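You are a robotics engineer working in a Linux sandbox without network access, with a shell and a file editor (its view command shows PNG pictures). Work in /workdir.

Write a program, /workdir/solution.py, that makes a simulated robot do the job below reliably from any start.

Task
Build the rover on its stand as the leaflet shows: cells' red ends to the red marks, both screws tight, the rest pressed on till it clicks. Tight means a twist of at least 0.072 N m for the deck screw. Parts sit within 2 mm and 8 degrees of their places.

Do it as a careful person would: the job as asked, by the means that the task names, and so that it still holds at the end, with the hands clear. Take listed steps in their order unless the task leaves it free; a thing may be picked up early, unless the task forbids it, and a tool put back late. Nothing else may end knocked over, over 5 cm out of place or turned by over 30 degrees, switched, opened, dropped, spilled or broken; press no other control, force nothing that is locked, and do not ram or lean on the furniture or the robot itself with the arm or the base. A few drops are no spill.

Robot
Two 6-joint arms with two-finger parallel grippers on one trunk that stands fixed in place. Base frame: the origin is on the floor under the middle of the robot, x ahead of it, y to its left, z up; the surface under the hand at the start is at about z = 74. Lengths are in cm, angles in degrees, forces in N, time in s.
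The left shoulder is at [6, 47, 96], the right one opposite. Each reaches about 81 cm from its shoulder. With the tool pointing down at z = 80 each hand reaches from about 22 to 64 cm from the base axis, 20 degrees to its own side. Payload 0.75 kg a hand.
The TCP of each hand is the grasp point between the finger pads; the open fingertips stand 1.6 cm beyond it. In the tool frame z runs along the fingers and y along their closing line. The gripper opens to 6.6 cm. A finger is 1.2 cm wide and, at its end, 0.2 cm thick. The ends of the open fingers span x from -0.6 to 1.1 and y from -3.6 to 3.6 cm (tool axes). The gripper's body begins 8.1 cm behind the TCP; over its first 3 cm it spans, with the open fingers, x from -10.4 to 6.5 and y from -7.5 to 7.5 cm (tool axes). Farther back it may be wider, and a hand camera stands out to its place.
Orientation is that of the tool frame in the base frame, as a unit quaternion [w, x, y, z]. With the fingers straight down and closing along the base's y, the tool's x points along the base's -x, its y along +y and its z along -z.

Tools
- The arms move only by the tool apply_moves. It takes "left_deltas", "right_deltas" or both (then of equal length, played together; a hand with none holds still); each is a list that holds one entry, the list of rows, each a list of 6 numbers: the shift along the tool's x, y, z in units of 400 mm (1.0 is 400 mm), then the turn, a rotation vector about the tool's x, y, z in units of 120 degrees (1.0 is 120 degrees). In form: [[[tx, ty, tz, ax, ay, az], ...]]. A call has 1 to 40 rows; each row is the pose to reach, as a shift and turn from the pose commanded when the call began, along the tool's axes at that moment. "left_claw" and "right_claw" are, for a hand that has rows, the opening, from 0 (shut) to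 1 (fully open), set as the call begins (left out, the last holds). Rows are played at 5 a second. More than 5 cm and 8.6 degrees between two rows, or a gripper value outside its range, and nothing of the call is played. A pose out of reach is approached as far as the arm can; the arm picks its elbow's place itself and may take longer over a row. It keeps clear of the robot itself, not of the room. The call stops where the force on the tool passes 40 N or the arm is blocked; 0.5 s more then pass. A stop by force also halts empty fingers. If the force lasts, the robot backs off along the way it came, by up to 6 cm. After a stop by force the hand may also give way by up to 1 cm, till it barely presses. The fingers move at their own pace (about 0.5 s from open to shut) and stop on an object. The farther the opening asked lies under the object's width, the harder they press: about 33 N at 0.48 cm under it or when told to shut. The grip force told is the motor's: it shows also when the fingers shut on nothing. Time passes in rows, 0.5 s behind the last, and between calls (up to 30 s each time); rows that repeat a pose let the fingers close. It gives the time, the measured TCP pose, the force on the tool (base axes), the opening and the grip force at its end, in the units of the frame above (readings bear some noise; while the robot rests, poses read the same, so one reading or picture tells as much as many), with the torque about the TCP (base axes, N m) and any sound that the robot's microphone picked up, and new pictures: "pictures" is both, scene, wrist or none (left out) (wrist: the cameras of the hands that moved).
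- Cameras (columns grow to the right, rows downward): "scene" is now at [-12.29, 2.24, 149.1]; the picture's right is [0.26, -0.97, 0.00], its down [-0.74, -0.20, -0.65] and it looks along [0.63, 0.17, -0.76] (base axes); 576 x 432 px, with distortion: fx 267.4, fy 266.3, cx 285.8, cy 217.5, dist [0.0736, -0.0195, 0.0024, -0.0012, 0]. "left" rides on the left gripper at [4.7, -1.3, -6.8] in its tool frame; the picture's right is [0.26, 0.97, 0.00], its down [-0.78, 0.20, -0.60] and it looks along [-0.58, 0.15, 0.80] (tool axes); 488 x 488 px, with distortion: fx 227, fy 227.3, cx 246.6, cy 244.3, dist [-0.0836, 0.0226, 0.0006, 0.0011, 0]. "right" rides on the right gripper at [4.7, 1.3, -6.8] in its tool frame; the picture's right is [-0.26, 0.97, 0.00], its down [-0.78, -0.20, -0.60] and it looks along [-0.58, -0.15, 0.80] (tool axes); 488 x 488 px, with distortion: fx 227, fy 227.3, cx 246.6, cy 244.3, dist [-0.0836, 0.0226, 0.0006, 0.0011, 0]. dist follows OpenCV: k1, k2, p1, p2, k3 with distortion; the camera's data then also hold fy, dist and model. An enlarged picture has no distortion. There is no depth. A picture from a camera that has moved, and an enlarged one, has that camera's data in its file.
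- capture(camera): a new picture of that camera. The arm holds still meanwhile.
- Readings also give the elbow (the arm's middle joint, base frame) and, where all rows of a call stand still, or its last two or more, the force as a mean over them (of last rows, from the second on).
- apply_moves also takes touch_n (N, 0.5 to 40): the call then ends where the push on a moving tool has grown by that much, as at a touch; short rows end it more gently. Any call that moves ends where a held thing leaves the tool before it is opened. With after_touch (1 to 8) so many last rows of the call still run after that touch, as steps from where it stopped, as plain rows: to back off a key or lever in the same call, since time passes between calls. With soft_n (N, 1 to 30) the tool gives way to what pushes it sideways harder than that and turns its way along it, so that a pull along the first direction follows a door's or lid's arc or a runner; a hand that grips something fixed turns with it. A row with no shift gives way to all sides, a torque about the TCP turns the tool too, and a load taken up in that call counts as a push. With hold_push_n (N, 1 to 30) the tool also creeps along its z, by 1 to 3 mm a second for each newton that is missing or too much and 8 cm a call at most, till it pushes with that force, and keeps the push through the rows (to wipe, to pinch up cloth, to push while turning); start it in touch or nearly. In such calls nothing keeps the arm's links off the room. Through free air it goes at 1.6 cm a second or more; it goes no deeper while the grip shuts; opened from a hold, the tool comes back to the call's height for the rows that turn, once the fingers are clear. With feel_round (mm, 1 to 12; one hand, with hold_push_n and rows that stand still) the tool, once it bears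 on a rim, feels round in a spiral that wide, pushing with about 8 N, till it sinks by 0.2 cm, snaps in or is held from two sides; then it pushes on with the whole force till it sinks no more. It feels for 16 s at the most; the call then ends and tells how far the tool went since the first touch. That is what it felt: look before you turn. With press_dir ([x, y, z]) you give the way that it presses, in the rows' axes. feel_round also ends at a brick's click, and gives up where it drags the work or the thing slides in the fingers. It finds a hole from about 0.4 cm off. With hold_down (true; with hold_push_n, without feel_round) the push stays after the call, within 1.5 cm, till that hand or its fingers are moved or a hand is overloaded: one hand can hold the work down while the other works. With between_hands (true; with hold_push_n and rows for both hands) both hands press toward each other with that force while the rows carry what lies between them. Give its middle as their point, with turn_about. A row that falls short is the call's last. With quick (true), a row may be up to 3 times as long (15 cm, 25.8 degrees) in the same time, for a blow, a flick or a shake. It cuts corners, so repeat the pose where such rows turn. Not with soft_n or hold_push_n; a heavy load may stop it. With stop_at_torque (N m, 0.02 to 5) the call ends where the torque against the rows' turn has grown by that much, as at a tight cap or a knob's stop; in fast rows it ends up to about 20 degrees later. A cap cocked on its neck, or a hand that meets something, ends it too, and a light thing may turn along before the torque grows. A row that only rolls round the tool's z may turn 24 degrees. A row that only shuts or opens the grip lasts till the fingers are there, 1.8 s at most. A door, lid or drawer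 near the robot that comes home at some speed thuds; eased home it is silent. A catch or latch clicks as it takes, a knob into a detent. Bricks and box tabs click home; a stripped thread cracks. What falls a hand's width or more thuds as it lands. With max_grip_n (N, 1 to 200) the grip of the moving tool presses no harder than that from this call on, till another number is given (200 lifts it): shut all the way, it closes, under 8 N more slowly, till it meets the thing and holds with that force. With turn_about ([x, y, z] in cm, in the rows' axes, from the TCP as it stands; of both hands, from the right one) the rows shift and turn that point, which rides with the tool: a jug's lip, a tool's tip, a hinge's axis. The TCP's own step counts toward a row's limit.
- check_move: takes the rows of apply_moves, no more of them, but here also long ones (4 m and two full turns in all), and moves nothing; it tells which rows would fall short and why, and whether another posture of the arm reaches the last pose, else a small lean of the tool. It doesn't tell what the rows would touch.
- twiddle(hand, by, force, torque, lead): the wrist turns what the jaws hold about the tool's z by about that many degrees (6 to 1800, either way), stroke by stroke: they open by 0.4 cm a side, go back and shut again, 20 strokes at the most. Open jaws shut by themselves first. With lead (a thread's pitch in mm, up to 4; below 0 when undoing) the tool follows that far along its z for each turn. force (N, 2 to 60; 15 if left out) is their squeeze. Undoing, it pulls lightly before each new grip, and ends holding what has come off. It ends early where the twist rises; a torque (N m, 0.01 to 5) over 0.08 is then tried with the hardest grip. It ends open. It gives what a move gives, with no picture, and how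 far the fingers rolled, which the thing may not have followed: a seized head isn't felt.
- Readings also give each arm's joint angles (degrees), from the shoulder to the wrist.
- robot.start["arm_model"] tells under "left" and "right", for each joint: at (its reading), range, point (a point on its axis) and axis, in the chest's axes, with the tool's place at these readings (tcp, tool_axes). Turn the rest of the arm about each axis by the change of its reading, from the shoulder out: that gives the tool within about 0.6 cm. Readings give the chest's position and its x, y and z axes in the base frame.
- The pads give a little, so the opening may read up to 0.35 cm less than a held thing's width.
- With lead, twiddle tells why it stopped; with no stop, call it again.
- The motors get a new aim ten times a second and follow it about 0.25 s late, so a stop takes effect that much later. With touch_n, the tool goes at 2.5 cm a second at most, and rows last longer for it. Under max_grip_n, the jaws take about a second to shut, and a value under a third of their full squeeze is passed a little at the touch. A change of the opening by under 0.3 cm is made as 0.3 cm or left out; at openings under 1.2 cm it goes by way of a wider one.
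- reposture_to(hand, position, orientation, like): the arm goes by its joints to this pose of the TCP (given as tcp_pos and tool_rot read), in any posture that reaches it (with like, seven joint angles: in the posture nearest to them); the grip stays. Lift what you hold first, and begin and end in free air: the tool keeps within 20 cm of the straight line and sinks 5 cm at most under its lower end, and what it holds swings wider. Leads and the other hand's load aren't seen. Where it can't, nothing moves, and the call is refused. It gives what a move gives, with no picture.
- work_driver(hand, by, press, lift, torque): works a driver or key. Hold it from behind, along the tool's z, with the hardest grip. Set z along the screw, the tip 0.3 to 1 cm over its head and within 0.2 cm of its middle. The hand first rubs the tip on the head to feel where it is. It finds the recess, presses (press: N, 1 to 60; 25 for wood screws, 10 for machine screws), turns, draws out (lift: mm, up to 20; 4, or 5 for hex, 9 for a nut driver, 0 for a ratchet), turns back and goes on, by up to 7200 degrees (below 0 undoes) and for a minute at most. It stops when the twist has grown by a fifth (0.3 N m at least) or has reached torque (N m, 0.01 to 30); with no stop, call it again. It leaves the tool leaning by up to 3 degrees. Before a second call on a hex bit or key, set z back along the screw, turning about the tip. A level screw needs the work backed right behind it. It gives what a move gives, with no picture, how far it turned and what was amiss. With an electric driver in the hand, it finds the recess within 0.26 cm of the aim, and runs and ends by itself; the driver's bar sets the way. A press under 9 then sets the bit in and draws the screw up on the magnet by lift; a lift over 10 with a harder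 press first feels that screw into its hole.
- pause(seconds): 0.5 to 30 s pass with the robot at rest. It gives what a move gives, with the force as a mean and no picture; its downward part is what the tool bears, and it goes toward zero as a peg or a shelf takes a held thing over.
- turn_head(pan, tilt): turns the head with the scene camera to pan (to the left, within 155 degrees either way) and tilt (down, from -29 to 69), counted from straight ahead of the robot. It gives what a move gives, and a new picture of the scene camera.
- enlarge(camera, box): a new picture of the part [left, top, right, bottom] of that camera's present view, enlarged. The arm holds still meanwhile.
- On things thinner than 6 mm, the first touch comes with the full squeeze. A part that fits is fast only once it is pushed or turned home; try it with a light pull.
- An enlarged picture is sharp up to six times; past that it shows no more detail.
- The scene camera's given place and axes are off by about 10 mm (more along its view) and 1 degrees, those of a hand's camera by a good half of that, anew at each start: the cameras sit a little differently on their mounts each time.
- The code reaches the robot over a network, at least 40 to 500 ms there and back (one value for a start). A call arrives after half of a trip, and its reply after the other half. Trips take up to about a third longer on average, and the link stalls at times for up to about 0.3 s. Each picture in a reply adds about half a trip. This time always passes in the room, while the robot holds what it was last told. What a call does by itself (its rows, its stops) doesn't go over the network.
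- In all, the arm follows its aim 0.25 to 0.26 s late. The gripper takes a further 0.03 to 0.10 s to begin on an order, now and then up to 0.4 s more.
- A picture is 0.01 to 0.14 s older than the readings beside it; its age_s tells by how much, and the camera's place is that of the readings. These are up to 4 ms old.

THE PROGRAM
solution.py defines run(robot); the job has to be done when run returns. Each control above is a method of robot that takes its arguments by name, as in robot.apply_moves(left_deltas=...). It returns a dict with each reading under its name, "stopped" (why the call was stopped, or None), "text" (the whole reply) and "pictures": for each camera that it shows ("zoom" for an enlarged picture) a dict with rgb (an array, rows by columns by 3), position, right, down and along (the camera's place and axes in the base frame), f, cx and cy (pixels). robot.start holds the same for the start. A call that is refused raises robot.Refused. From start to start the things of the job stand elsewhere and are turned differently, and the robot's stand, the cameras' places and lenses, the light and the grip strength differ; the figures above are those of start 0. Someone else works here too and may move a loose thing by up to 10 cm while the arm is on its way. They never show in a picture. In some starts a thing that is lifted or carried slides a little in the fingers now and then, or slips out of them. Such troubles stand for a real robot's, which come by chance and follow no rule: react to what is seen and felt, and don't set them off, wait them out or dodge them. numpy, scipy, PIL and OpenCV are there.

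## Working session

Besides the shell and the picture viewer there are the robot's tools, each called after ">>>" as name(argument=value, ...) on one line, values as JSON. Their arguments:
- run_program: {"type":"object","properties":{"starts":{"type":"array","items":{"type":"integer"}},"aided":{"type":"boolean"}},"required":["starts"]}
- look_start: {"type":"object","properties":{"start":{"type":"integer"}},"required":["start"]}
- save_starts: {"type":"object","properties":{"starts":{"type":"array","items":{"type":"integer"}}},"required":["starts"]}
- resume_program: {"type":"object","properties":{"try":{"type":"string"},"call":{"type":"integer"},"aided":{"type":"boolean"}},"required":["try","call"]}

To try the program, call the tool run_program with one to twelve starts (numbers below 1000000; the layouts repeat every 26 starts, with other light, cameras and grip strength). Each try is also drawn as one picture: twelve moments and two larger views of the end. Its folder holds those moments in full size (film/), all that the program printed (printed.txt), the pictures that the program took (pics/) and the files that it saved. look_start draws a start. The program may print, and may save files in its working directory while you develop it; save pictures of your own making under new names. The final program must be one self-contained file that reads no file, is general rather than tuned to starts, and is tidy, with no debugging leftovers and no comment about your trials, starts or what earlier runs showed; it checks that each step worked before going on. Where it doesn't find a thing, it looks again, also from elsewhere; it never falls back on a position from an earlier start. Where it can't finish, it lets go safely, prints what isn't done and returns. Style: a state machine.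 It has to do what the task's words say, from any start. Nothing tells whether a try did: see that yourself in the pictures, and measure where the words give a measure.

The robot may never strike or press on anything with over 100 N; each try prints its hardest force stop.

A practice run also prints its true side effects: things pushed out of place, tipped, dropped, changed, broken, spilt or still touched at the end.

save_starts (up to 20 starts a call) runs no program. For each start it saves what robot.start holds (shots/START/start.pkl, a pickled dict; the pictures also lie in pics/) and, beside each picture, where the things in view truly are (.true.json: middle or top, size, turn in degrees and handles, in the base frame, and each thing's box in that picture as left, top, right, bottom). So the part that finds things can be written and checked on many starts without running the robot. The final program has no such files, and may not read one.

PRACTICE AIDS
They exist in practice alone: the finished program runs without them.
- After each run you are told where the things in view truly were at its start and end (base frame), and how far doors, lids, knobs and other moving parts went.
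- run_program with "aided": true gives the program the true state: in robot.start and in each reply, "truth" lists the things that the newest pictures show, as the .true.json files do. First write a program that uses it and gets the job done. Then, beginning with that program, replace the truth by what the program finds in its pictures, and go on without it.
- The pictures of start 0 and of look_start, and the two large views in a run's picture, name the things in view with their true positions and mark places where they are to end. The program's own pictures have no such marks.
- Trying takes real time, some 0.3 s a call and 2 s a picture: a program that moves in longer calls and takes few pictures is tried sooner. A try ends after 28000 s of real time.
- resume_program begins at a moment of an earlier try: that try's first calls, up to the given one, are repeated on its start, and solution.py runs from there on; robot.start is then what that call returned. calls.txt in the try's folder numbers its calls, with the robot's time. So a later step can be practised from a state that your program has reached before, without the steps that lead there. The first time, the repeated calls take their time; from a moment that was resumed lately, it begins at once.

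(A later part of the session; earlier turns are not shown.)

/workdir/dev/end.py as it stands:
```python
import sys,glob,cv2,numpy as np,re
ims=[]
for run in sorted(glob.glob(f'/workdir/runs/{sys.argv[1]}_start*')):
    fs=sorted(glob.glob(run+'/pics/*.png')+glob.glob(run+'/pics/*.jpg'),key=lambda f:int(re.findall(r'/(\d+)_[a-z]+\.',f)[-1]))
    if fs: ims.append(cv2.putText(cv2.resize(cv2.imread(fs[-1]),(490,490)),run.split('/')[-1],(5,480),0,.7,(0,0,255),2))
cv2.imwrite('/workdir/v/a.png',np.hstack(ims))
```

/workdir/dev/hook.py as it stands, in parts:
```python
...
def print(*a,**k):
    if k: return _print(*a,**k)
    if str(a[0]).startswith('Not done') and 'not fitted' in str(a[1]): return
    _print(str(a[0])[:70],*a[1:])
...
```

View /workdir/v/a.png

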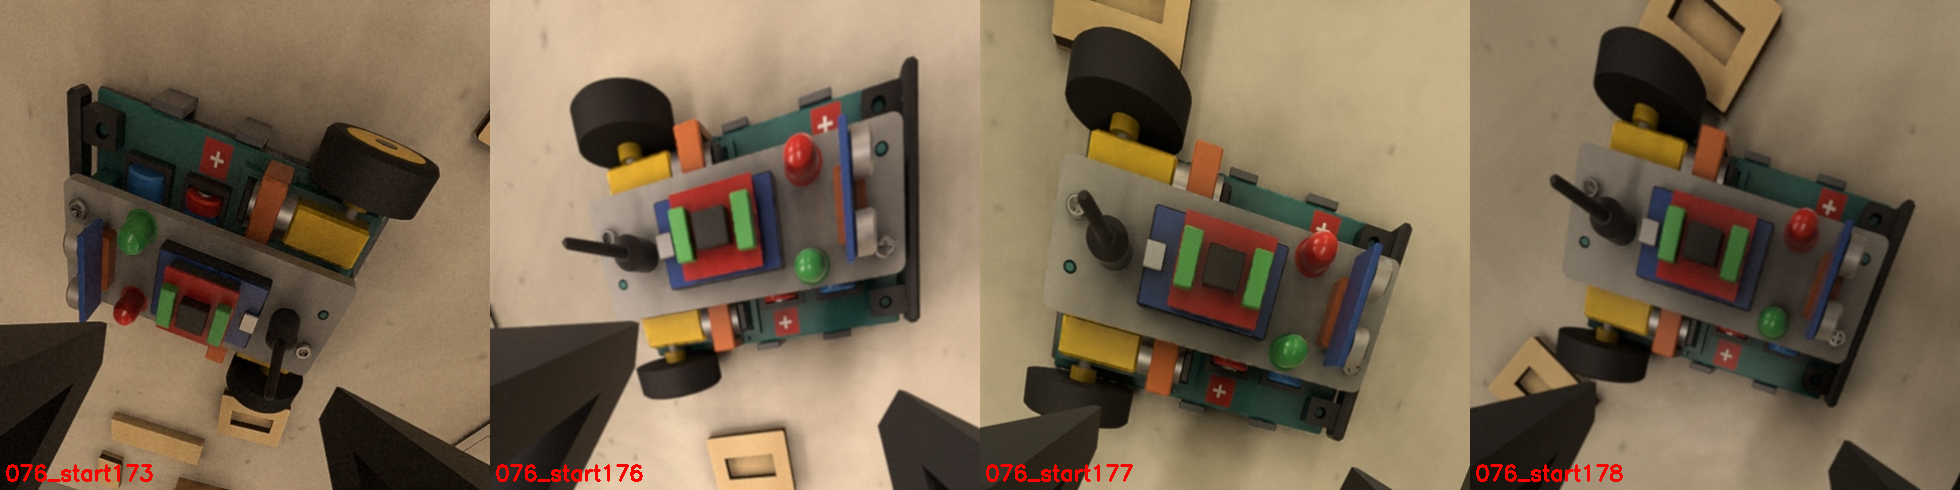

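View /workdir/runs/076_start173/film.png

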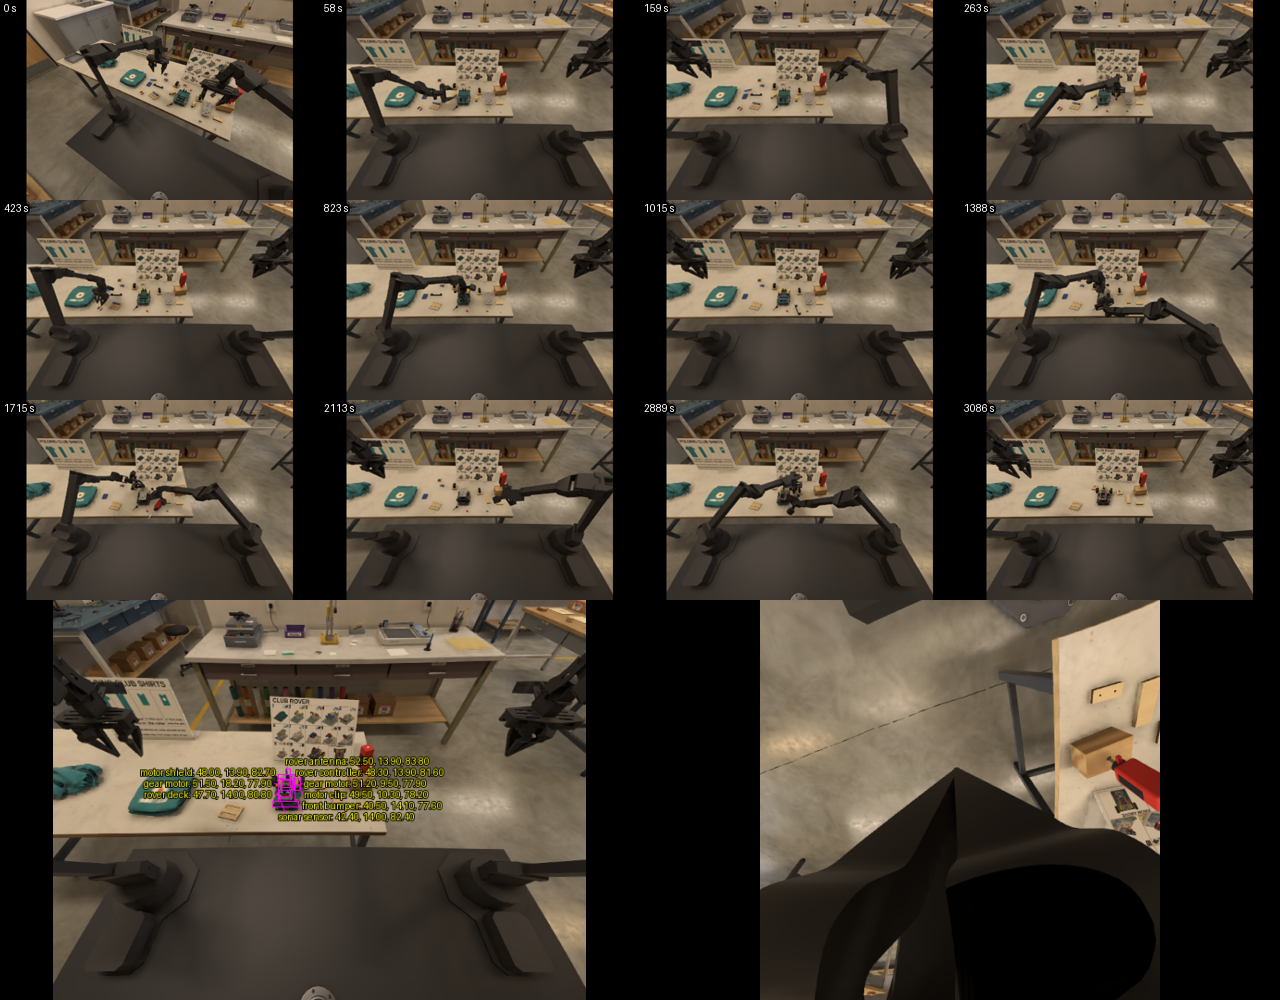

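```bash
cd /workdir; grep -n -v -E "s (apply_moves|enlarge|capture)$" runs/076_start173/calls.txt | head -40; python3 - <<'EOF'
import glob,cv2,numpy as np,re
fs=sorted(glob.glob('/workdir/runs/076_start173/pics/*.png'),key=lambda f:int(re.findall(r'/(\d+)_[a-z]+\.',f)[-1]))
print(len(fs),[f.split('/')[-1][:-4] for f in fs][170:])
EOF
```

```text
2:2 3.8 s reposture_to
4:4 8.7 s reposture_to
5:5 10.3 s turn_head
547:547 1193.8 s reposture_to
548:548 1194.7 s reposture_to
705:705 1546.4 s reposture_to
706:706 1547.3 s reposture_to
925:925 2018.2 s reposture_to
926:926 2019.1 s reposture_to
945:945 2053.9 s reposture_to
949:949 2065.7 s reposture_to
987:987 2150.6 s reposture_to
1043:1043 2275.6 s reposture_to
1044:1044 2276.5 s reposture_to
1179:1179 2551.1 s reposture_to
1180:1180 2552.0 s reposture_to
1213:1213 2622.7 s reposture_to
389 ['652_zoom', '654_zoom', '660_zoom', '668_zoom', '672_zoom', '675_zoom', '676_zoom', '678_zoom', '687_zoom', '698_zoom', '703_zoom', '704_zoom', '706_zoom', '707_zoom', '709_zoom', '710_zoom', '718_zoom', '719_zoom', '724_zoom', '727_zoom', '729_zoom', '734_zoom', '743_zoom', '747_zoom', '749_zoom', '754_zoom', '760_zoom', '761_zoom', '767_zoom', '769_zoom', '772_zoom', '774_zoom', '779_zoom', '788_zoom', '790_zoom', '792_zoom', '794_zoom', '796_zoom', '799_zoom', '800_zoom', '801_zoom', '802_zoom', '803_zoom', '804_zoom', '805_zoom', '806_zoom', '807_zoom', '808_zoom', '809_zoom', '810_zoom', '811_zoom', '813_zoom', '815_zoom', '817_zoom', '820_zoom', '822_zoom', '827_zoom', '831_zoom', '834_zoom', '835_zoom', '837_zoom', '844_zoom', '845_zoom', '855_zoom', '864_zoom', '865_zoom', '870_zoom', '871_zoom', '873_zoom', '874_zoom', '876_zoom', '878_zoom', '887_zoom', '898_zoom', '903_zoom', '904_zoom', '907_zoom', '908_zoom', '910_zoom', '911_zoom',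 '920_zoom', '921_zoom', '923_zoom', '924_zoom', '925_zoom', '928_zoom', '929_zoom', '931_zoom', '932_zoom', '934_zoom', '955_zoom', '956_zoom', '958_zoom', '959_zoom', '960_zoom', '964_zoom', '965_zoom', '968_zoom', '969_zoom', '973_zoom', '997_zoom', '998_zoom', '999_zoom', '1001_zoom', '1002_zoom', '1003_zoom', '1004_zoom', '1012_zoom', '1015_zoom', '1016_zoom', '1018_zoom', '1019_zoom', '1020_zoom', '1022_zoom', '1023_zoom', '1024_zoom', '1036_zoom', '1041_zoom', '1051_zoom', '1055_zoom', '1056_zoom', '1058_zoom', '1059_zoom', '1061_zoom', '1062_zoom', '1067_zoom', '1068_zoom', '1070_zoom', '1071_zoom', '1072_zoom', '1075_zoom', '1076_zoom', '1079_zoom', '1080_zoom', '1084_zoom', '1106_zoom', '1107_zoom', '1111_zoom', '1112_zoom', '1113_zoom', '1115_zoom', '1116_zoom', '1117_zoom', '1118_zoom', '1120_zoom', '1121_zoom', '1122_zoom', '1123_zoom', '1135_zoom', '1138_zoom', '1140_zoom', '1147_zoom', '1150_zoom', '1151_zoom', '1153_zoom', '1168_zoom', '1170_zoom', '1178_zoom', '1181_zoom', '1182_zoom', '1184_zoom', '1198_zoom', '1200_zoom', '1206_zoom', '1209_zoom', '1210_zoom', '1213_zoom', '1228_zoom', '1230_zoom', '1236_zoom', '1239_zoom', '1240_zoom', '1242_zoom', '1252_zoom', '1254_zoom', '1255_zoom', '1257_zoom', '1263_zoom', '1281_zoom', '1285_zoom', '1287_zoom', '1289_zoom', '1292_zoom', '1294_zoom', '1304_zoom', '1306_zoom', '1311_zoom', '1313_zoom', '1315_zoom', '1325_zoom', '1328_zoom', '1329_zoom', '1331_zoom', '1347_zoom', '1349_zoom', '1357_zoom', '1360_zoom', '1361_zoom', '1363_zoom', '1377_zoom', '1379_zoom', '1386_zoom', '1389_zoom', '1390_zoom', '1394_zoom', '1401_zoom', '1419_zoom', '1421_zoom', '1429_zoom', '1431_zoom', '1436_zoom', '1439_zoom', '1441_zoom', '1451_zoom', '1453_zoom', '1454_zoom', '1456_zoom', '1464_zoom', '1484_zoom']
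```

```bash
cd /workdir; python3 - <<'EOF'
import glob,cv2,numpy as np,re
fs=sorted(glob.glob('/workdir/runs/076_start173/pics/*.png'),key=lambda f:int(re.findall(r'/(\d+)_[a-z]+\.',f)[-1]))
fs=[f for f in fs if 820<=int(f.split('/')[-1].split('_')[0])<=1062][:70]
ims=[cv2.putText(cv2.resize(cv2.imread(f),(190,190)),f.split('/')[-1][:4],(3,15),0,.5,(0,0,255),1) for f in fs]
while len(ims)%10: ims.append(ims[0]*0)
cv2.imwrite('/workdir/v/b.png',np.vstack([np.hstack(ims[i:i+10]) for i in range(0,len(ims),10)]))
EOF
sed -n 860,990p runs/076_start173/calls.txt | awk '{printf "%s:%s:%s ", $1,$2,substr($4,1,3)}'
```

```text
860:1873.9:app 861:1874.1:enl 862:1875.4:enl 863:1875.8:enl 864:1878.1:app 865:1882.7:app 866:1882.9:enl 867:1883.2:enl 868:1890.7:app 869:1890.8:enl 870:1891.1:enl 871:1899.8:app 872:1900.0:enl 873:1902.7:app 874:1904.4:app 875:1906.1:app 876:1908.4:app 877:1910.0:app 878:1910.9:app 879:1912.7:app 880:1914.9:app 881:1916.6:app 882:1918.3:app 883:1920.0:app 884:1921.7:app 885:1923.4:app 886:1924.7:app 887:1928.5:app 888:1930.6:app 889:1931.7:app 890:1933.8:app 891:1939.1:app 892:1939.3:enl 893:1939.7:enl 894:1944.0:app 895:1944.2:enl 896:1944.9:enl 897:1945.3:enl 898:1947.3:app 899:1949.2:app 900:1953.5:app 901:1953.7:enl 902:1954.0:enl 903:1961.5:app 904:1967.4:app 905:1967.6:enl 906:1967.8:enl 907:1978.1:app 908:1985.4:app 909:1992.5:app 910:1992.6:enl 911:1995.3:app 912:1997.0:app 913:1999.3:app 914:2001.0:app 915:2001.9:app 916:2003.8:app 917:2005.5:app 918:2007.0:app 919:2008.5:app 920:2010.7:app 921:2012.4:app 922:2014.1:app 923:2015.8:app 924:2017.3:app 925:2018.2:rep 926:2019.1:rep 927:2020.2:app 928:2024.1:app 929:2026.4:app 930:2027.5:app 931:2029.6:app 932:2034.9:app 933:2035.1:enl 934:2035.4:enl 935:2035.8:enl 936:2040.3:app 937:2040.5:enl 938:2043.0:enl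 939:2043.3:enl 940:2043.8:enl 941:2047.1:app 942:2049.4:app 943:2051.3:app 944:2053.0:app 945:2053.9:rep 946:2058.1:app 947:2061.8:app 948:2062.0:enl 949:2065.7:rep 950:2069.4:app 951:2069.6:enl 952:2070.0:enl 953:2078.4:app 954:2078.6:enl 955:2079.0:enl 956:2079.4:enl 957:2081.8:app 958:2082.0:enl 959:2082.4:enl 960:2082.8:enl 961:2084.6:app 962:2086.3:app 963:2088.0:app 964:2089.7:app 965:2091.9:app 966:2094.2:app 967:2099.7:app 968:2101.0:app 969:2102.1:app 970:2103.8:app 971:2106.3:app 972:2106.4:enl 973:2112.7:app 974:2118.2:app 975:2122.2:app 976:2122.3:enl 977:2130.4:app 978:2133.1:app 979:2134.8:app 980:2137.1:app 981:2138.8:app 982:2141.2:app 983:2142.3:app 984:2144.6:app 985:2146.9:app 986:2147.1:enl 987:2150.6:rep 988:2155.3:app 989:2158.6:app 990:2158.8:enl 
```

View /workdir/v/b.png

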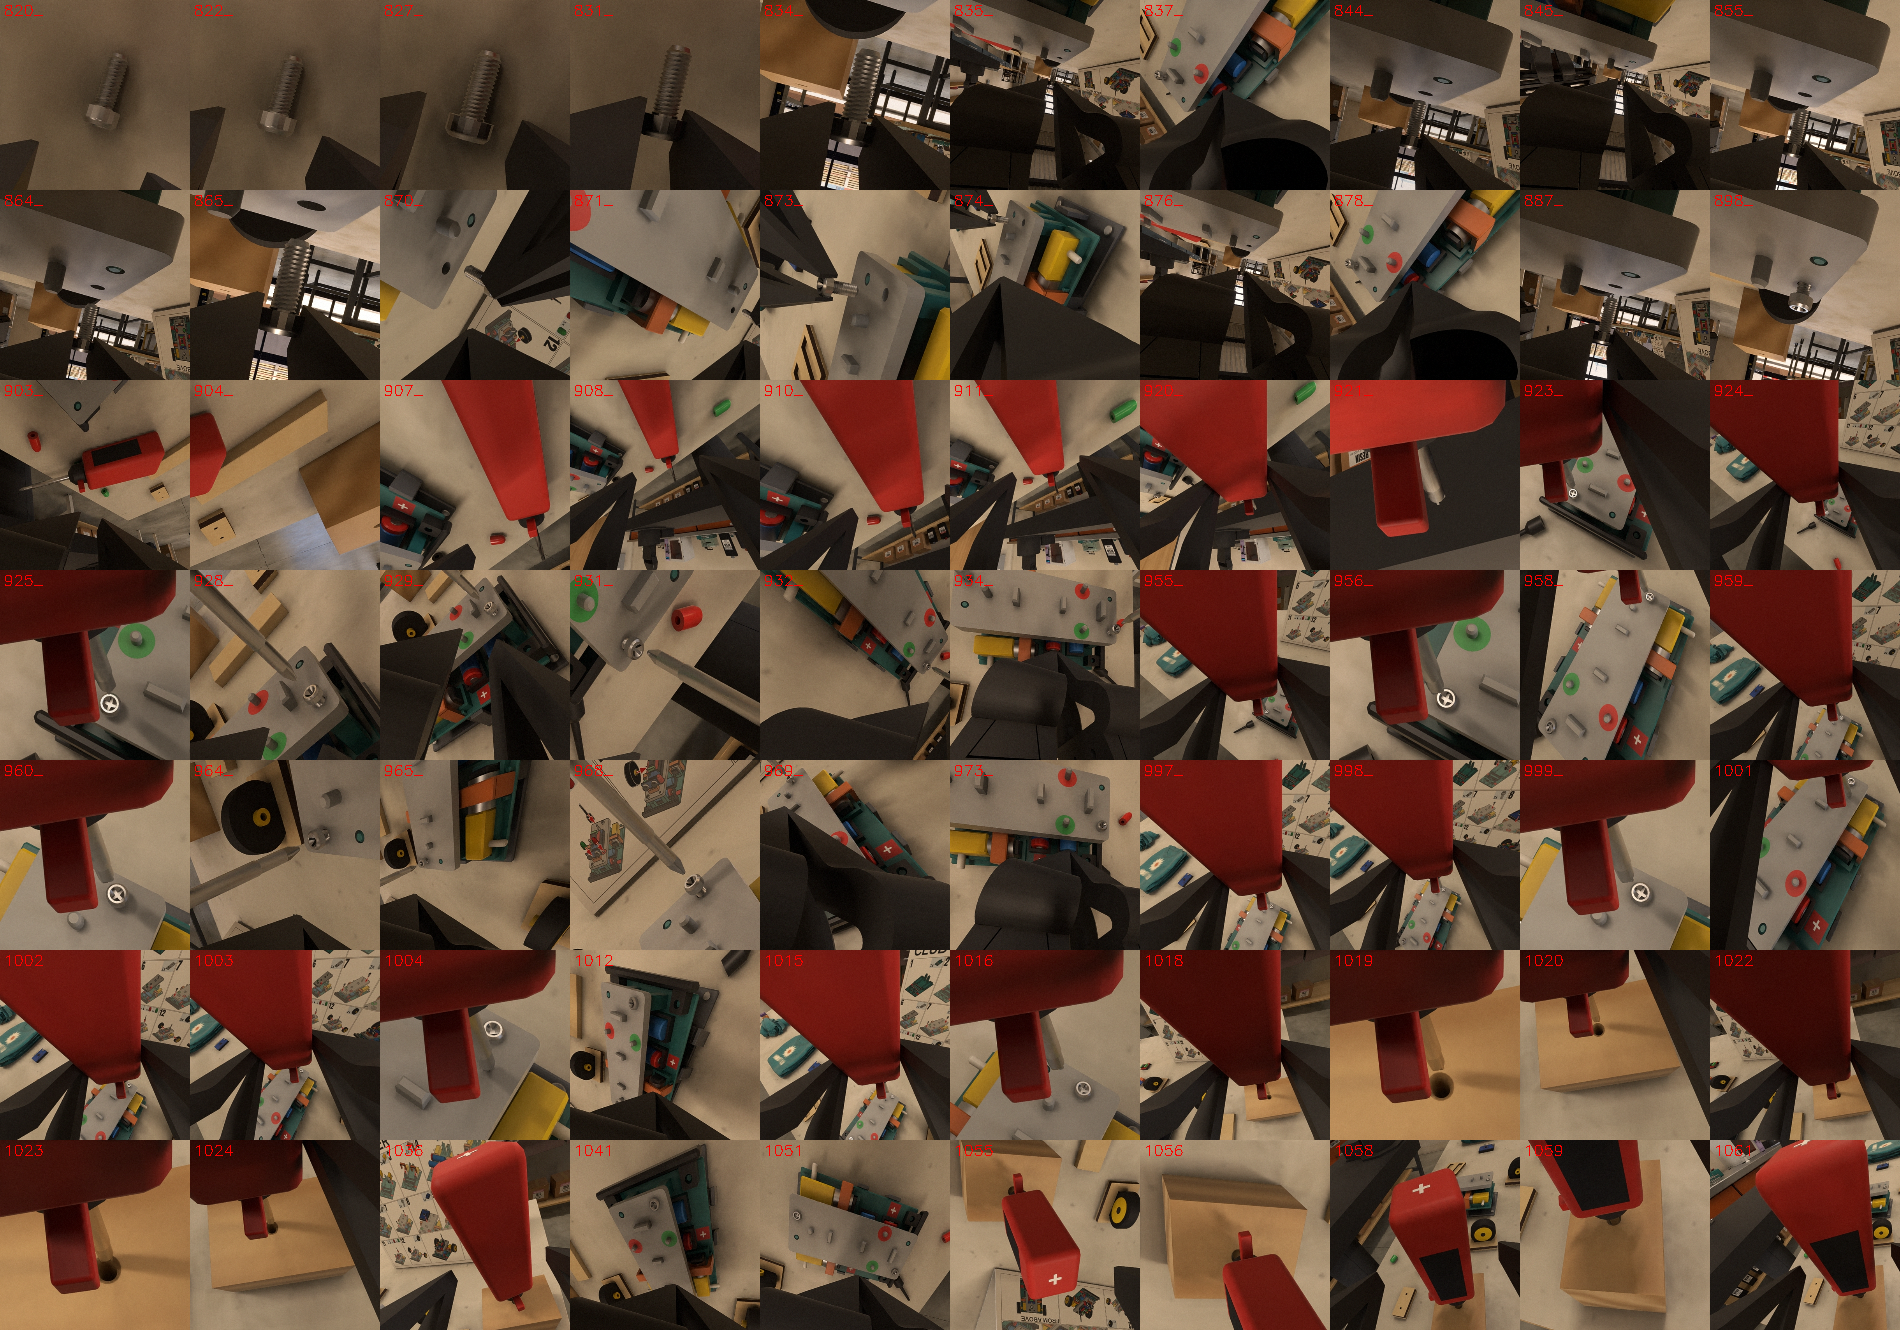

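```bash
cd /workdir; grep -n -i "sonar" solution.py; python3 - <<'EOF'
import glob,cv2,numpy as np,re
rows=[]
for run in ['075_start179','076_start177','075_start175','076_start176']:
    fs=sorted(glob.glob(f'/workdir/runs/{run}/pics/*.png'),key=lambda f:int(re.findall(r'/(\d+)_[a-z]+\.',f)[-1]))
    sel=[]
    for f in fs:
        im=cv2.resize(cv2.imread(f),(190,190)).astype(int)
        b,g,r=im[...,0],im[...,1],im[...,2]
        blue=((b>1.5*r)&(b>1.35*g)&(b>35)).mean()
        red=((r>2.2*b)&(r>2.2*g)&(r>60)).mean()
        if blue>0.03 and red<0.003: sel.append(f)
    print(run,[f.split('/')[-1].split('_')[0] for f in sel])
EOF
```

```text
433:def sonar_solids():
507:          "controller": controller_solids(), "shield": shield_solids(), "sonar": sonar_solids(),
531:         "shield": ("green red", [-EZ], [EZ, EX]), "sonar": ("navy", [(0, -1, -0.08)], [-EZ, (0, 1, 0.15)]),
541:KIT = {"deck": 1, "wheel": 2, "motor": 2, "cell": 2, "controller": 1, "sonar": 1, "shield": 1, "clip": 2, "red dome": 1,
1826:         Seat("sonar", shift(0, -4.89, DECK_TOP), 0.7, (0, 0.14, 3.1), lean=(0, 0.15, 0)),
1851:    "sonar": [((0, 0, 0.6), EX, 2.78, 0), ((0, 0.13, 1.9), EX, 4.5, 0.4), ((0, 0.13, 1.55), EZ, 3.1, 1.5)],
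075_start179 ['056', '066', '210', '213', '220', '410', '423', '751', '753', '759', '762', '810', '812', '828', '830', '837', '839', '844', '846', '857', '866', '868', '876', '912']
076_start177 ['053', '112', '114', '131', '824', '826', '839', '884', '886', '898', '918', '926', '928', '945']
075_start175 ['056', '763', '765', '777', '825', '827', '837', '839', '845', '848', '850', '863', '865', '867', '873', '875', '880', '885', '892']
076_start176 ['524', '534', '548', '844', '846', '854', '908', '927', '929', '936', '938', '943', '946', '957', '973']
```

```bash
cd /workdir; sed -n 433,446p solution.py; sed -n 1838,1900p solution.py; python3 - <<'EOF'
import glob,cv2,numpy as np,re
rows=[]
for run,a in [('075_start179',810),('076_start177',884),('075_start175',825),('076_start176',906)]:
    fs=sorted(glob.glob(f'/workdir/runs/{run}/pics/*.png'),key=lambda f:int(re.findall(r'/(\d+)_[a-z]+\.',f)[-1]))
    fs=[f for f in fs if int(f.split('/')[-1].split('_')[0])>=a][:8]
    rows.append(np.hstack([cv2.putText(cv2.resize(cv2.imread(f),(240,240)),f.split('/')[-1][:4],(3,15),0,.5,(0,0,255),1) for f in fs]))
cv2.imwrite('/workdir/v/b.png',np.vstack(rows))
EOF
```

```text
def sonar_solids():
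    eye = moved(shift(1.31, 0, 2.03) @ TO_Y, rod(0.8, (-0.79, -0.01), "shiny"))
    return (prism(rounded(1.39, 0.59, 0.15), (0, 1.0), "orange") + box((-0.82, 0.82), (-0.18, 0.18), (-0.003, 0), "orange")
            + box((-2.25, 2.25), (-0.01, 0.3), (1.02, 3.1), "navy", 0.04) + mirrored(eye, 0))


def dome_solids(colour):
    return lathe([(0.645, 0), (0.645, 1.39), (0.495, 1.81), (0.01, 2.05)], colour)


def antenna_solids():
    return (lathe([(0.79, 0), (0.79, 1.63), (0.29, 2.12)], "black")
            + lathe([(0.29, 2.12), (0.217, 5.8), (0.09, 6.0)], "black", sides=12))

# For each kind: the middle of a grip, the line on which the fingers close, the width there, and how poor a grip it is.
DOME_GRIPS = [((0, 0, 1.1), EX, 1.3, 0), ((0, 0, 1.0), EZ, 2.05, 3)]
GRIPS = {
    "motor": [((0, y, z), EX, 1.87, abs(y - 0.1)) for y in (0.1, 0.8, -1.6) for z in (0.35, -0.35)]
    + [((0, 0.1, 0), EZ, 2.25, 0.5)],
    "clip": [((0, 0, 1.9), EX, 3.4, 0), ((0, 0, 2.45), EY, 1.2, 0.3)] + [((x, 0, 1.35), EZ, 2.7, 1.5) for x in (-1.5, 1.5)],
    "cell": [((x, 0, 0), EY, 1.85, 0.5 * abs(x)) for x in (0, -1, 1, -2.2, 2.2)],
    "bumper": [((x, -1.27, 1.2), EY, 0.625, 1) for x in (-0.17, 0.17, -2.4, 2.4)]
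    + [((x, -0.44, 0.7), EY, 2.28, 0) for x in (-4.2, 4.2)] + [((x, 0.1, 0.7), EX, 1.4, 0.7) for x in (-4.2, 4.2)],
    "deck": [((0, y, -0.3), EX, 5.79, 0.5 * abs(y - 0.3)) for y in (0.3, -1.2, 1.8, -3.5, 4.1)],
    "screw": [((0, 0, 0.2), EX, 0.9, 0), ((0, 0, -0.43), EZ, 1.68, 2.5)],
    "controller": [((0, y, 0.65), EX, 3.8, 0.6 * abs(y)) for y in (0, -1.5, 1.5)] + [((0, 0, 0.65), EY, 5.6, 0.7)],
    "shield": [((0, 0, 0.75), EX, 3.4, 0), ((0, 0, 1.1), EY, 3.6, 0.3)],
    "sonar": [((0, 0, 0.6), EX, 2.78, 0), ((0, 0.13, 1.9), EX, 4.5, 0.4), ((0, 0.13, 1.55), EZ, 3.1, 1.5)],
    "red dome": DOME_GRIPS, "green dome": DOME_GRIPS,
    "antenna": [((0, 0, 1.1), EX, 1.57, 0), ((0, 0, 2.7), EX, 0.55, 3)],
    "wheel": [((0.85, 0, 0), EY, 5.2, 0), ((0.9, 0, 1.3), EX, 1.8, 1.0)]}
BITES = ((0, 0.25, 0), (0, 0.55, 0.2), (0, 0.02, 0.8), (0.25, 0.2, 0.5), (-0.25, 0.2, 0.5))  # sideways, deep, how poor
SCREW_BITES = BITES[:2] + ((0, 0.02, 3.5), (0.12, 0.16, 0.8), (-0.12, 0.16, 0.8), (0, 0.14, 1.2)) + BITES[3:]
ROLLING = ("cell", "antenna", "red dome", "green dome")  # these shoot out of a shallow bite
SIGHT = unit((-4.4, 0, 8.5))  # from a hand's camera to its fingertips, in their frame
PICK_SLACK, RELEASE_SLACK, HELD_GIVE, APPROACH = 1.1, 0.5, 0.12, 4.0
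RELAY_COST, AWKWARD, STRAY_FORCE, STRAY_SLOPE = 5.0, 9.0, 3.5, 0.25
DRIVER_WIDTH, DRIVER_LIFT, DRIVER_WEIGHT = 4.2, 7.5, 3.0


def symmetries(kind):
    if kind in ROUND:
        return np.array([spin(*ROUND[kind] * angle) for angle in range(0, 360, 15)])
    return np.array([spin(0, 0, angle) for angle in ((0, 180) if kind in ("clip", "shield") else (0,))])


class Grasps:
    """Ways to hold a kind of part, as poses of the fingertips in the part's frame.

    Each has a width, a cost, and a depth by which the fingers may seem to cut into other things."""

    def __init__(self, kind, poses, widths, costs, gives):
        self.kind, self.poses, self.widths, self.costs, self.gives = kind, poses, widths, costs, gives

    def around(self, t):
        """The poses (symmetry, grasp) of the fingertips on a part at a pose."""
        return t @ symmetries(self.kind)[:, None] @ self.poses

    def with_that_of(self, arm):
        return Grasps(self.kind, np.vstack([self.poses, inv(arm.held())[None]]), np.r_[self.widths, arm.opening + 0.1],
                      np.r_[self.costs, 0], np.r_[self.gives, HELD_GIVE])

    def likeness(self, grasp):
        """How alike each of the grasps is to another, from 0 to 1."""
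        apart = np.linalg.norm(self.poses[:, :3, 3] - grasp[:3, 3], axis=1)
        return np.exp(-apart - 3 * np.linalg.norm(self.poses[:, :3, 2] - grasp[:3, 2], axis=1))


@functools.cache
def grasps_of(kind):
    found = []
    for middle, across, width, poor in GRIPS[kind]:
        base = pose(np.c_[np.roll(across, -1), across, np.roll(across, 1)], middle)
        for flip, angle, (side, deep, worse) in itertools.product((0, 180), range(0, 360, 10),
                                                                  SCREW_BITES if kind == "screw" else BITES):
            tips = base @ spin(0, angle, 0) @ spin(0, 0, flip) @ shift(side, 0, deep)
            if kind in ROLLING and not across @ ROUND[kind]:
```

View /workdir/v/b.png

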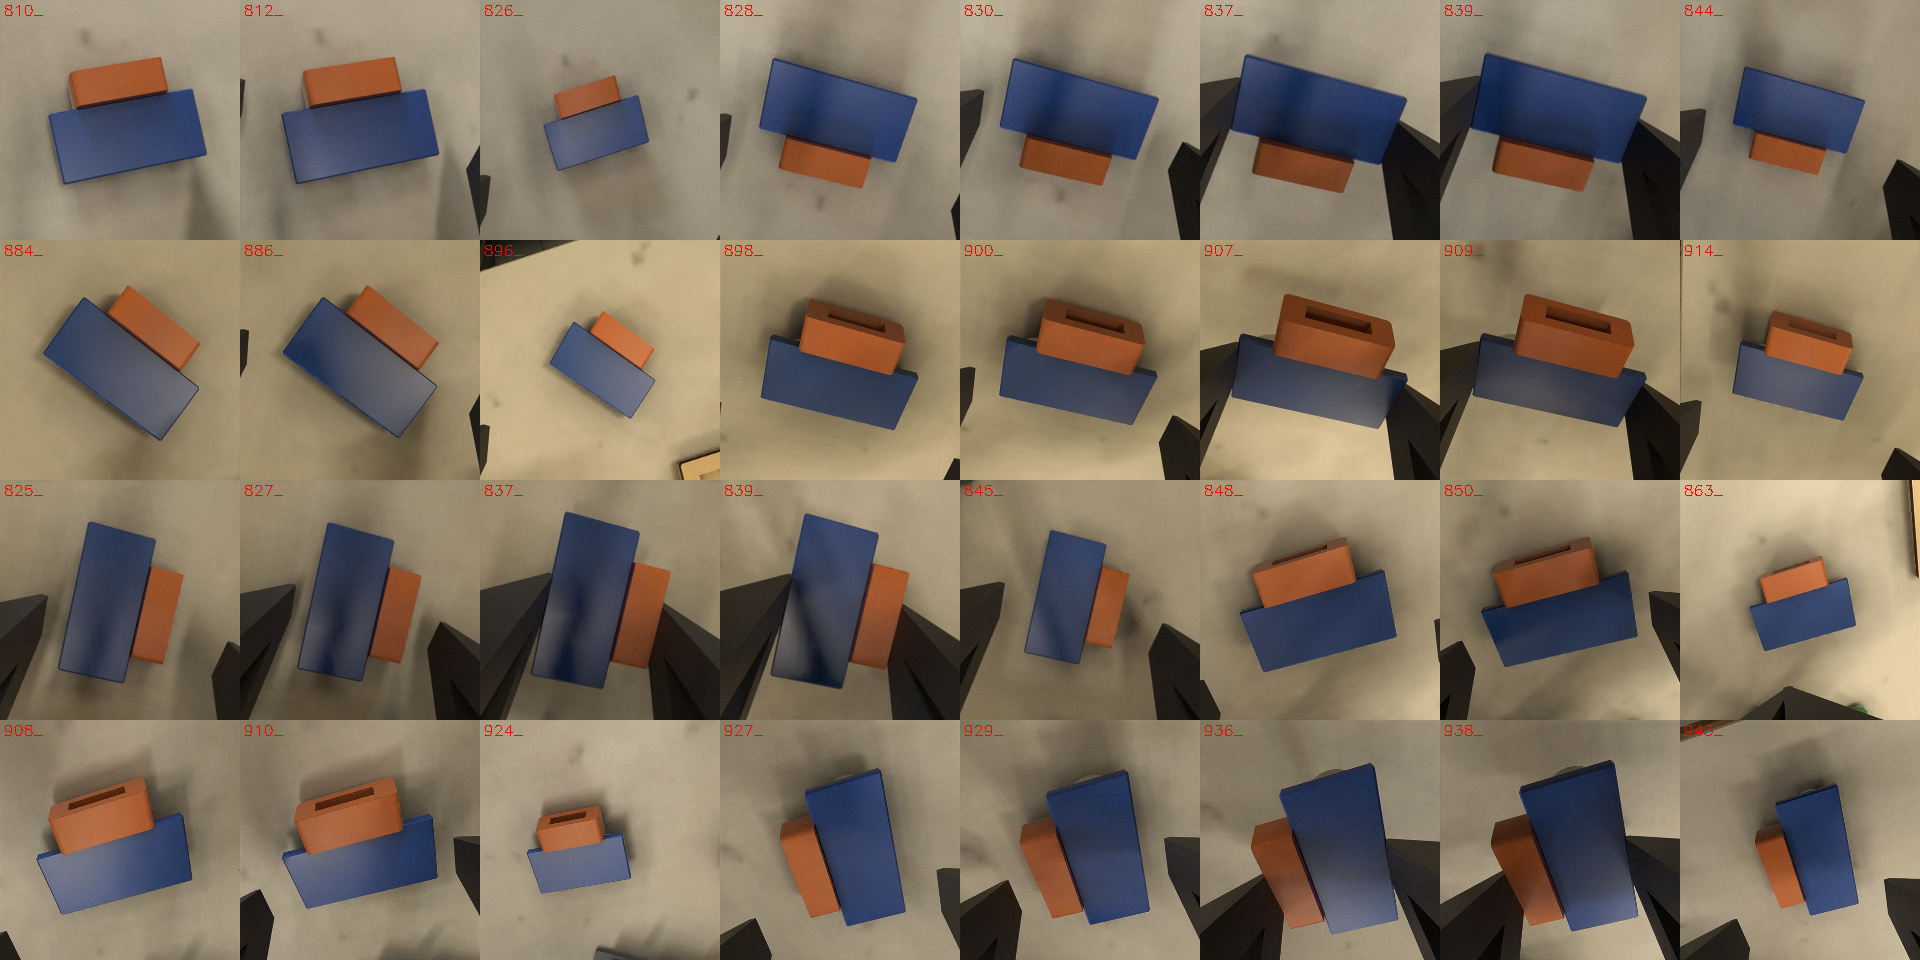

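>>> run_program(starts=[156,161,164,168])

```text
start 156: the program ran to its end; ended at 2331 s after 1084 calls; force stops 0; side effects: none; picture: runs/077_start156/film.png
truly, at the start (base frame, cm): gear motor middle [32.2, 27.4, 75.1], turned -171.0 degrees; gear motor middle [39.6, 2.3, 75.1], turned 159.0 degrees; battery cell middle [41.0, 26.0, 74.9], turned -168.0 degrees; battery cell middle [50.4, 44.7, 74.9], turned 89.0 degrees; rover deck middle [43.3, -8.3, 76.0], turned -85.0 degrees; motor clip middle [28.3, 0.4, 74.6], turned 22.0 degrees; motor clip middle [51.9, 8.1, 74.6], turned -146.0 degrees; front bumper middle [44.9, 46.8, 74.8], turned -106.0 degrees; deck screw middle [22.5, -2.2, 74.3], turned -131.0 degrees; deck screw middle [28.7, -6.8, 74.3], turned -122.0 degrees; rover controller middle [44.0, 36.2, 74.8], turned -58.0 degrees; motor shield middle [61.7, 41.8, 74.9], turned -172.0 degrees; sonar sensor middle [51.5, 15.6, 74.7], turned 140.0 degrees; lamp dome middle [52.3, -22.1, 74.6], turned 103.0 degrees; lamp dome middle [56.0, -12.6, 74.6], turned 141.0 degrees; rover antenna middle [36.9, 51.7, 74.8], turned -56.0 degrees
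truly, at the end (base frame, cm): gear motor middle [41.5, 18.2, 77.9], turned 179.0 degrees; gear motor middle [41.3, 9.5, 77.9], turned 179.0 degrees; battery cell middle [33.3, 14.0, 77.7], turned -91.0 degrees; battery cell middle [36.4, 14.0, 77.7], turned 89.0 degrees; rover deck middle [37.7, 13.9, 80.8], turned -91.0 degrees; motor clip middle [39.5, 10.3, 78.2], turned -91.0 degrees; motor clip middle [39.7, 17.5, 78.2], turned 89.0 degrees; front bumper middle [30.6, 14.1, 77.6], turned -91.0 degrees; deck screw middle [44.1, 12.7, 80.3], turned -34.0 degrees; rover controller middle [38.3, 13.9, 81.6], turned -91.0 degrees; motor shield middle [38.0, 13.9, 82.7], turned 89.0 degrees; sonar sensor middle [32.4, 14.0, 82.4], turned -90.0 degrees; lamp dome middle [34.3, 16.0, 81.8], turned 37.0 degrees; lamp dome middle [34.2, 12.0, 81.8], turned -72.0 degrees; rover antenna middle [42.5, 13.8, 83.8], turned 39.0 degrees; rover wheel middle [43.3, 7.6, 77.8], turned 0.0 degrees

start 161: the program ran to its end; ended at 2199 s after 1056 calls; force stops 0; side effects: none; picture: runs/077_start161/film.png
truly, at the start (base frame, cm): gear motor middle [40.5, -7.5, 75.1], turned -156.0 degrees; gear motor middle [39.3, -30.3, 75.1], turned -179.0 degrees; battery cell middle [51.2, 5.4, 74.9], turned 109.0 degrees; battery cell middle [52.3, 15.6, 74.9], turned 75.0 degrees; rover deck middle [32.3, -42.5, 75.8], turned 96.0 degrees; motor clip middle [50.5, -11.7, 74.6], turned 166.0 degrees; motor clip middle [31.4, -60.2, 74.6], turned 118.0 degrees; front bumper middle [56.5, 0.8, 74.8], turned -96.0 degrees; deck screw middle [44.7, -34.6, 74.4], turned 15.0 degrees; deck screw middle [28.9, -50.8, 74.4], turned -179.0 degrees; rover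 controller middle [32.2, 13.0, 74.8], turned 136.0 degrees; motor shield middle [64.0, 4.5, 74.9], turned 112.0 degrees; sonar sensor middle [40.2, 12.8, 74.7], turned 137.0 degrees; lamp dome middle [55.3, -23.4, 74.6], turned 0.0 degrees; rover antenna middle [64.2, 11.9, 74.8], turned -23.0 degrees; rover wheel middle [59.8, -13.0, 77.0], turned 158.0 degrees
truly, at the end (base frame, cm): gear motor middle [46.3, -16.7, 77.9], turned 180.0 degrees; gear motor middle [46.3, -25.4, 77.9], turned 180.0 degrees; battery cell middle [41.3, -21.0, 77.7], turned 90.0 degrees; battery cell middle [38.2, -21.0, 77.7], turned -90.0 degrees; rover deck middle [42.6, -21.0, 80.8], turned -90.0 degrees; motor clip middle [44.6, -17.4, 78.2], turned -89.0 degrees; motor clip middle [44.5, -24.6, 78.2], turned 89.0 degrees; front bumper middle [35.5, -21.0, 77.6], turned -90.0 degrees; deck screw middle [49.0, -22.2, 80.3], turned -26.0 degrees; deck screw middle [36.2, -19.2, 80.4], turned -89.0 degrees; rover controller middle [43.2, -21.0, 81.6], turned -90.0 degrees; motor shield middle [42.9, -21.0, 82.7], turned -90.0 degrees; sonar sensor middle [37.3, -21.0, 82.4], turned -90.0 degrees; lamp dome middle [39.3, -19.0, 81.8], turned 74.0 degrees; lamp dome middle [39.2, -23.0, 81.8], turned -82.0 degrees; rover antenna middle [47.4, -21.0, 83.8], turned -61.0 degrees

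start 164: the program ran to its end; ended at 1992 s after 949 calls; force stops 0; side effects: none; picture: runs/077_start164/film.png
truly, at the start (base frame, cm): gear motor middle [43.9, 18.8, 75.1], turned -172.0 degrees; gear motor middle [35.4, -8.6, 75.1], turned -157.0 degrees; battery cell middle [35.2, 8.7, 74.9], turned 64.0 degrees; battery cell middle [65.8, 40.6, 74.9], turned -94.0 degrees; rover deck middle [45.5, -18.7, 76.0], turned -98.0 degrees; motor clip middle [34.9, 20.1, 74.6], turned -33.0 degrees; motor clip middle [46.5, -31.9, 74.6], turned 133.0 degrees; front bumper middle [56.4, 33.1, 74.8], turned -156.0 degrees; deck screw middle [31.9, -32.6, 74.4], turned -156.0 degrees; deck screw middle [51.0, -5.7, 74.4], turned 153.0 degrees; rover controller middle [62.8, 19.5, 74.8], turned -162.0 degrees; motor shield middle [34.2, 42.4, 74.9], turned 39.0 degrees; sonar sensor middle [52.9, 16.5, 74.7], turned 15.0 degrees; lamp dome middle [46.9, 13.0, 74.6], turned 39.0 degrees; lamp dome middle [34.9, -23.5, 74.6], turned -129.0 degrees; rover antenna middle [58.2, 42.2, 74.8], turned -38.0 degrees
truly, at the end (base frame, cm): gear motor middle [51.3, 8.4, 77.8], turned 180.0 degrees; gear motor middle [51.4, -0.2, 77.8], turned -180.0 degrees; battery cell middle [43.3, 4.0, 78.0], turned -90.0 degrees; battery cell middle [46.4, 4.0, 77.8], turned 90.0 degrees; rover deck middle [47.8, 4.0, 80.9], turned -90.0 degrees; motor clip middle [49.6, 0.4, 78.2], turned 90.0 degrees; motor clip middle [49.6, 7.6, 78.2], turned 90.0 degrees; front bumper middle [40.5, 4.0, 78.0], turned -90.0 degrees; deck screw middle [54.2, 3.0, 80.6], turned 178.0 degrees; rover controller middle [48.4, 4.0, 81.7], turned -90.0 degrees; motor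 shield middle [48.2, 4.0, 82.7], turned -90.0 degrees; sonar sensor middle [42.6, 4.0, 82.7], turned -90.0 degrees; lamp dome middle [46.9, 13.0, 74.6], turned 39.0 degrees; lamp dome middle [34.9, -23.5, 74.6], turned -129.0 degrees; rover antenna middle [52.7, 4.0, 83.8], turned 64.0 degrees; rover wheel middle [53.5, 23.2, 77.0], turned -170.0 degrees
e_driver: there is no way to bring the driver to the screws
take_driver: there is no way to bring the driver to the screws
take_driver: there is no way to bring the driver to the screws
take_driver: there is no way to bring the driver to the screws
take_driver: there is no way to bring the driver to the screws
take_driver: there is no way to bring the driver to the screws
take_driver: there is no way to bring the driver to the screws
take_driver: there is no way to bring the driver to the screws
take_driver: there is no way to bring the driver to the screws
take_driver: there is no way to bring the driver to the screws
take_driver: there is no way to bring the driver to the screws
take_driver: there is no way to bring the driver to the screws
take_driver: there is no way to bring the driver to the screws
take_driver: there is no way to bring the driver to the screws
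take_driver: there is no way to bring the driver to the screws
take_driver: there is no way to bring the driver to the screws
take_driver: there is no way to bring the driver to the screws
take_driver: there is no way to bring the driver to the screws
take_driver: there is no way to bring the driver to the screws
take_driver: there is no way to bring the driver to the screws
take_driver: there is no way to bring the driver to the screws
take_driver: there is no way to bring the driver to the screws
take_driver: there is no way to bring the driver to the screws
take_driver: there is no way to bring the driver to the screws
take_driver: there is no way to bring the driver to the screws
take_driver: there is no way to bring the driver to the screws
take_driver: there is no way to bring the driver to the screws
take_driver: there is no way to bring the driver to the screws
take_driver: there is no way to bring the driver to the screws
solution.py:1219: RuntimeWarning: invalid value encountered in cast
  parts = np.ceil(path_lengths(steps, 4.9, 8.4) + 1e-6).astype(int)
  r = _umath_linalg.det(a, signature=signature)
poke: SVD did not converge
check: the rover doesn't show where it should be
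Not done: a screw is not tight
Not done: a screw is not tight
Not done: the antenna is not fitted
Not done: the red dome is not fitted
Not done: the green dome is not fitted
Not done: the wheel is not fitted
Not done: the wheel is not fitted

start 168: the program ran to its end; ended at 3022 s after 1195 calls; force stops 0; side effects: none; picture: runs/077_start168/film.png
truly, at the start (base frame, cm): gear motor middle [40.7, 17.1, 75.1], turned -148.0 degrees; gear motor middle [35.4, -6.8, 75.1], turned 173.0 degrees; battery cell middle [33.0, 12.5, 74.9], turned 56.0 degrees; battery cell middle [59.9, 25.8, 74.9], turned 29.0 degrees; rover deck middle [45.6, -19.8, 76.0], turned -92.0 degrees; motor clip middle [48.9, 40.1, 74.6], turned -18.0 degrees; motor clip middle [35.0, -30.8, 74.6], turned -69.0 degrees; front bumper middle [62.1, 8.0, 74.8], turned 49.0 degrees; deck screw middle [42.1, -6.5, 74.4], turned -145.0 degrees; deck screw middle [63.7, -9.5, 74.3], turned 148.0 degrees; rover controller middle [41.5, 42.6, 74.8], turned -175.0 degrees; motor shield middle [53.5, 33.2, 74.9], turned -140.0 degrees; sonar sensor middle [34.6, 32.0, 74.7], turned -26.0 degrees; lamp dome middle [43.6, -11.6, 74.6], turned -42.0 degrees; lamp dome middle [67.5, -29.0, 74.6], turned 71.0 degrees; rover antenna middle [61.8, 35.7, 74.8], turned -124.0 degrees
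truly, at the end (base frame, cm): gear motor middle [51.5, 8.2, 77.9], turned 179.0 degrees; gear motor middle [51.4, -0.4, 77.9], turned 179.0 degrees; battery cell middle [46.5, 4.0, 77.7], turned 89.0 degrees; battery cell middle [43.3, 4.0, 77.7], turned -91.0 degrees; rover deck middle [47.7, 3.9, 80.8], turned -91.0 degrees; motor clip middle [49.7, 7.5, 78.2], turned 89.0 degrees; motor clip middle [49.6, 0.3, 78.2], turned 89.0 degrees; front bumper middle [40.6, 4.1, 77.6], turned -91.0 degrees; deck screw middle [54.1, 2.8, 80.3], turned 0.0 degrees; deck screw middle [41.3, 5.9, 80.4], turned 48.0 degrees; rover controller middle [48.3, 3.9, 81.6], turned -91.0 degrees; motor shield middle [48.0, 3.9, 82.7], turned -91.0 degrees; sonar sensor middle [42.4, 4.0, 82.4], turned -91.0 degrees; lamp dome middle [44.3, 6.0, 81.8], turned 85.0 degrees; lamp dome middle [44.3, 2.0, 81.8], turned -27.0 degrees; rover antenna middle [52.5, 3.9, 83.8], turned 56.0 degrees
pick: the grip on the screw is 0.0 cm wide, which doesn't fit
```

```bash
cd /workdir; python3 dev/end.py 077; uniq -c runs/077_start164/printed.txt | cut -c1-200; grep -n "def driver_grasp" -B32 -A32 src/g_plan.py
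```

```text
      1 pick: the clip is not where it was
      1 carry: the left arm was stopped: stopped in row 7 (left hand): the held thing left the tool; the commanded pose is now the measured one
     32 take_driver: there is no way to bring the driver to the screws
      1 solution.py:1219: RuntimeWarning: invalid value encountered in cast
      1   parts = np.ceil(path_lengths(steps, 4.9, 8.4) + 1e-6).astype(int)
      1 
numpy/linalg/_linalg.py:2431: RuntimeWarning: invalid value encountered in det
      1   r = _umath_linalg.det(a, signature=signature)
      1 poke: SVD did not converge
      1 check: the rover doesn't show where it should be
      2 Not done: a screw is not tight
      1 Not done: the antenna is not fitted
      1 Not done: the red dome is not fitted
      1 Not done: the green dome is not fitted
      2 Not done: the wheel is not fitted
525-
526-def berths(bench, part):
527-    """Poses in which the driver can lie on the table, with its x down, and how poor each is; it should be away from a part."""
528-    turns = np.array([spin(0, 0, yaw) @ spin(0, 90, 0) @ shift(0, 0, -15) for yaw in range(0, 360, 10)])
529-    poses = np.concatenate([shift(x, y, TABLE_TOP + DRIVER_WIDTH / 2) @ turns
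530-                            for x in range(26, 56, 2) for y in range(-40, 41, 2)])
531-    along = np.arange(0, 21, 2)[:, None]
532-    axes = poses[:, :3, 3] + along[..., None] * poses[:, :3, 2]
533-    room = np.minimum(gaps(bench.things([bench.driver]), axes, np.where(along > 8, 2.5, 1)).min(0),
534-                      bench.inside(axes[5:]).min(0) + 2)
535-    costs = shortfall(room - 0.5, 2.5, 6) + 20 * ramp(1 - np.linalg.norm(axes - part.centre, axis=2).min(0) / 18)
536-    return poses[costs < np.inf], costs[costs < np.inf]
537-
538-
539-def laying_pose(bench, arm, grasp, poses, penalties):
540-    """The easiest of some berths for the driver, rolled so that a grasp is on top and the bar free, and its cost."""
541-    roll = 90 * round(np.degrees(np.arctan2(grasp[1, 2], grasp[0, 2])) / 90)
542-    if roll == -90 or not len(poses):
543-        return None, np.inf
544-    poses = poses @ spin(0, 0, -roll)
545-    far = np.linalg.norm((poses @ grasp)[:, :2, 3] - SHOULDER[arm.hand][:2], axis=1) / 20
546-    cost, _, best = easiest([arm], poses @ grasp, FULL_OPENING, penalties + far, bench.things([bench.driver]))
547-    return poses[best or 0], cost
548-
549-
550-def hidden_by_driver(bench, part):
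551-    """Whether a part would be much easier to get at with the driver out of its holder."""
552-    if bench.driver.perched or norm(part.centre - bench.holder.centre) > 20:
553-        return False
554-    return Shift.pinch(bench, part, bench.things([bench.driver]))[0] + 5 < Shift.pinch(bench, part, bench.things())[0]
555-
556-
557:def driver_grasp(bench, heads, hidden):
558-    """An arm and a grasp on the driver's side with which it gets to the screws, and from which its camera sees the bit.
559-
560-    If a part is hidden by the driver, the grasp also serves to lay it down."""
561-    found, places = [], hidden and berths(bench, hidden)
562-    for arm, yaw, tilt, height, bite in itertools.product(bench.arms, range(0, 360, 90), range(40, 95, 10), (13.3, 15.3),
563-                                                          (0.9, 1.5)):
564-        grasp = shift(0, 0, height) @ spin(0, 0, yaw) @ spin(0, 180 - tilt, 0) @ spin(0, 0, 180) @ shift(0, 0, bite)
565-        eye = apply(grasp, arm.mount[:3, 3])
566-        cost = hand_costs(arm, (bench.driver.pose @ grasp)[None], FULL_OPENING, bench.things(), -DRIVER_LIFT * EZ)[0]
567-        cost += 8 * ramp((0.26 - abs(eye[:2]).max() / eye[2]) / 0.08) + (1.5 - bite)
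568-        if bench.driver.perched:
569-            cost += hand_costs(arm, (bench.driver_home @ grasp)[None], FULL_OPENING, bench.things(), -DRIVER_LIFT * EZ)[0]
570-        if hidden and cost < np.inf:
571-            cost += laying_pose(bench, arm, grasp, *places)[1]
572-        driver = bench.driver.pose
573-        for head in heads:
574-            if cost < np.inf:
575-                driver, more = driving_pose(bench, arm, grasp, head, arm.solve(driver @ grasp))
576-                cost += more
577-        found.append((cost, arm, grasp))
578-    cost, arm, grasp = min(found, key=lambda option: option[0])
579-    if cost == np.inf:
580-        raise Trouble("there is no way to bring the driver to the screws")
581-    return arm, grasp
```

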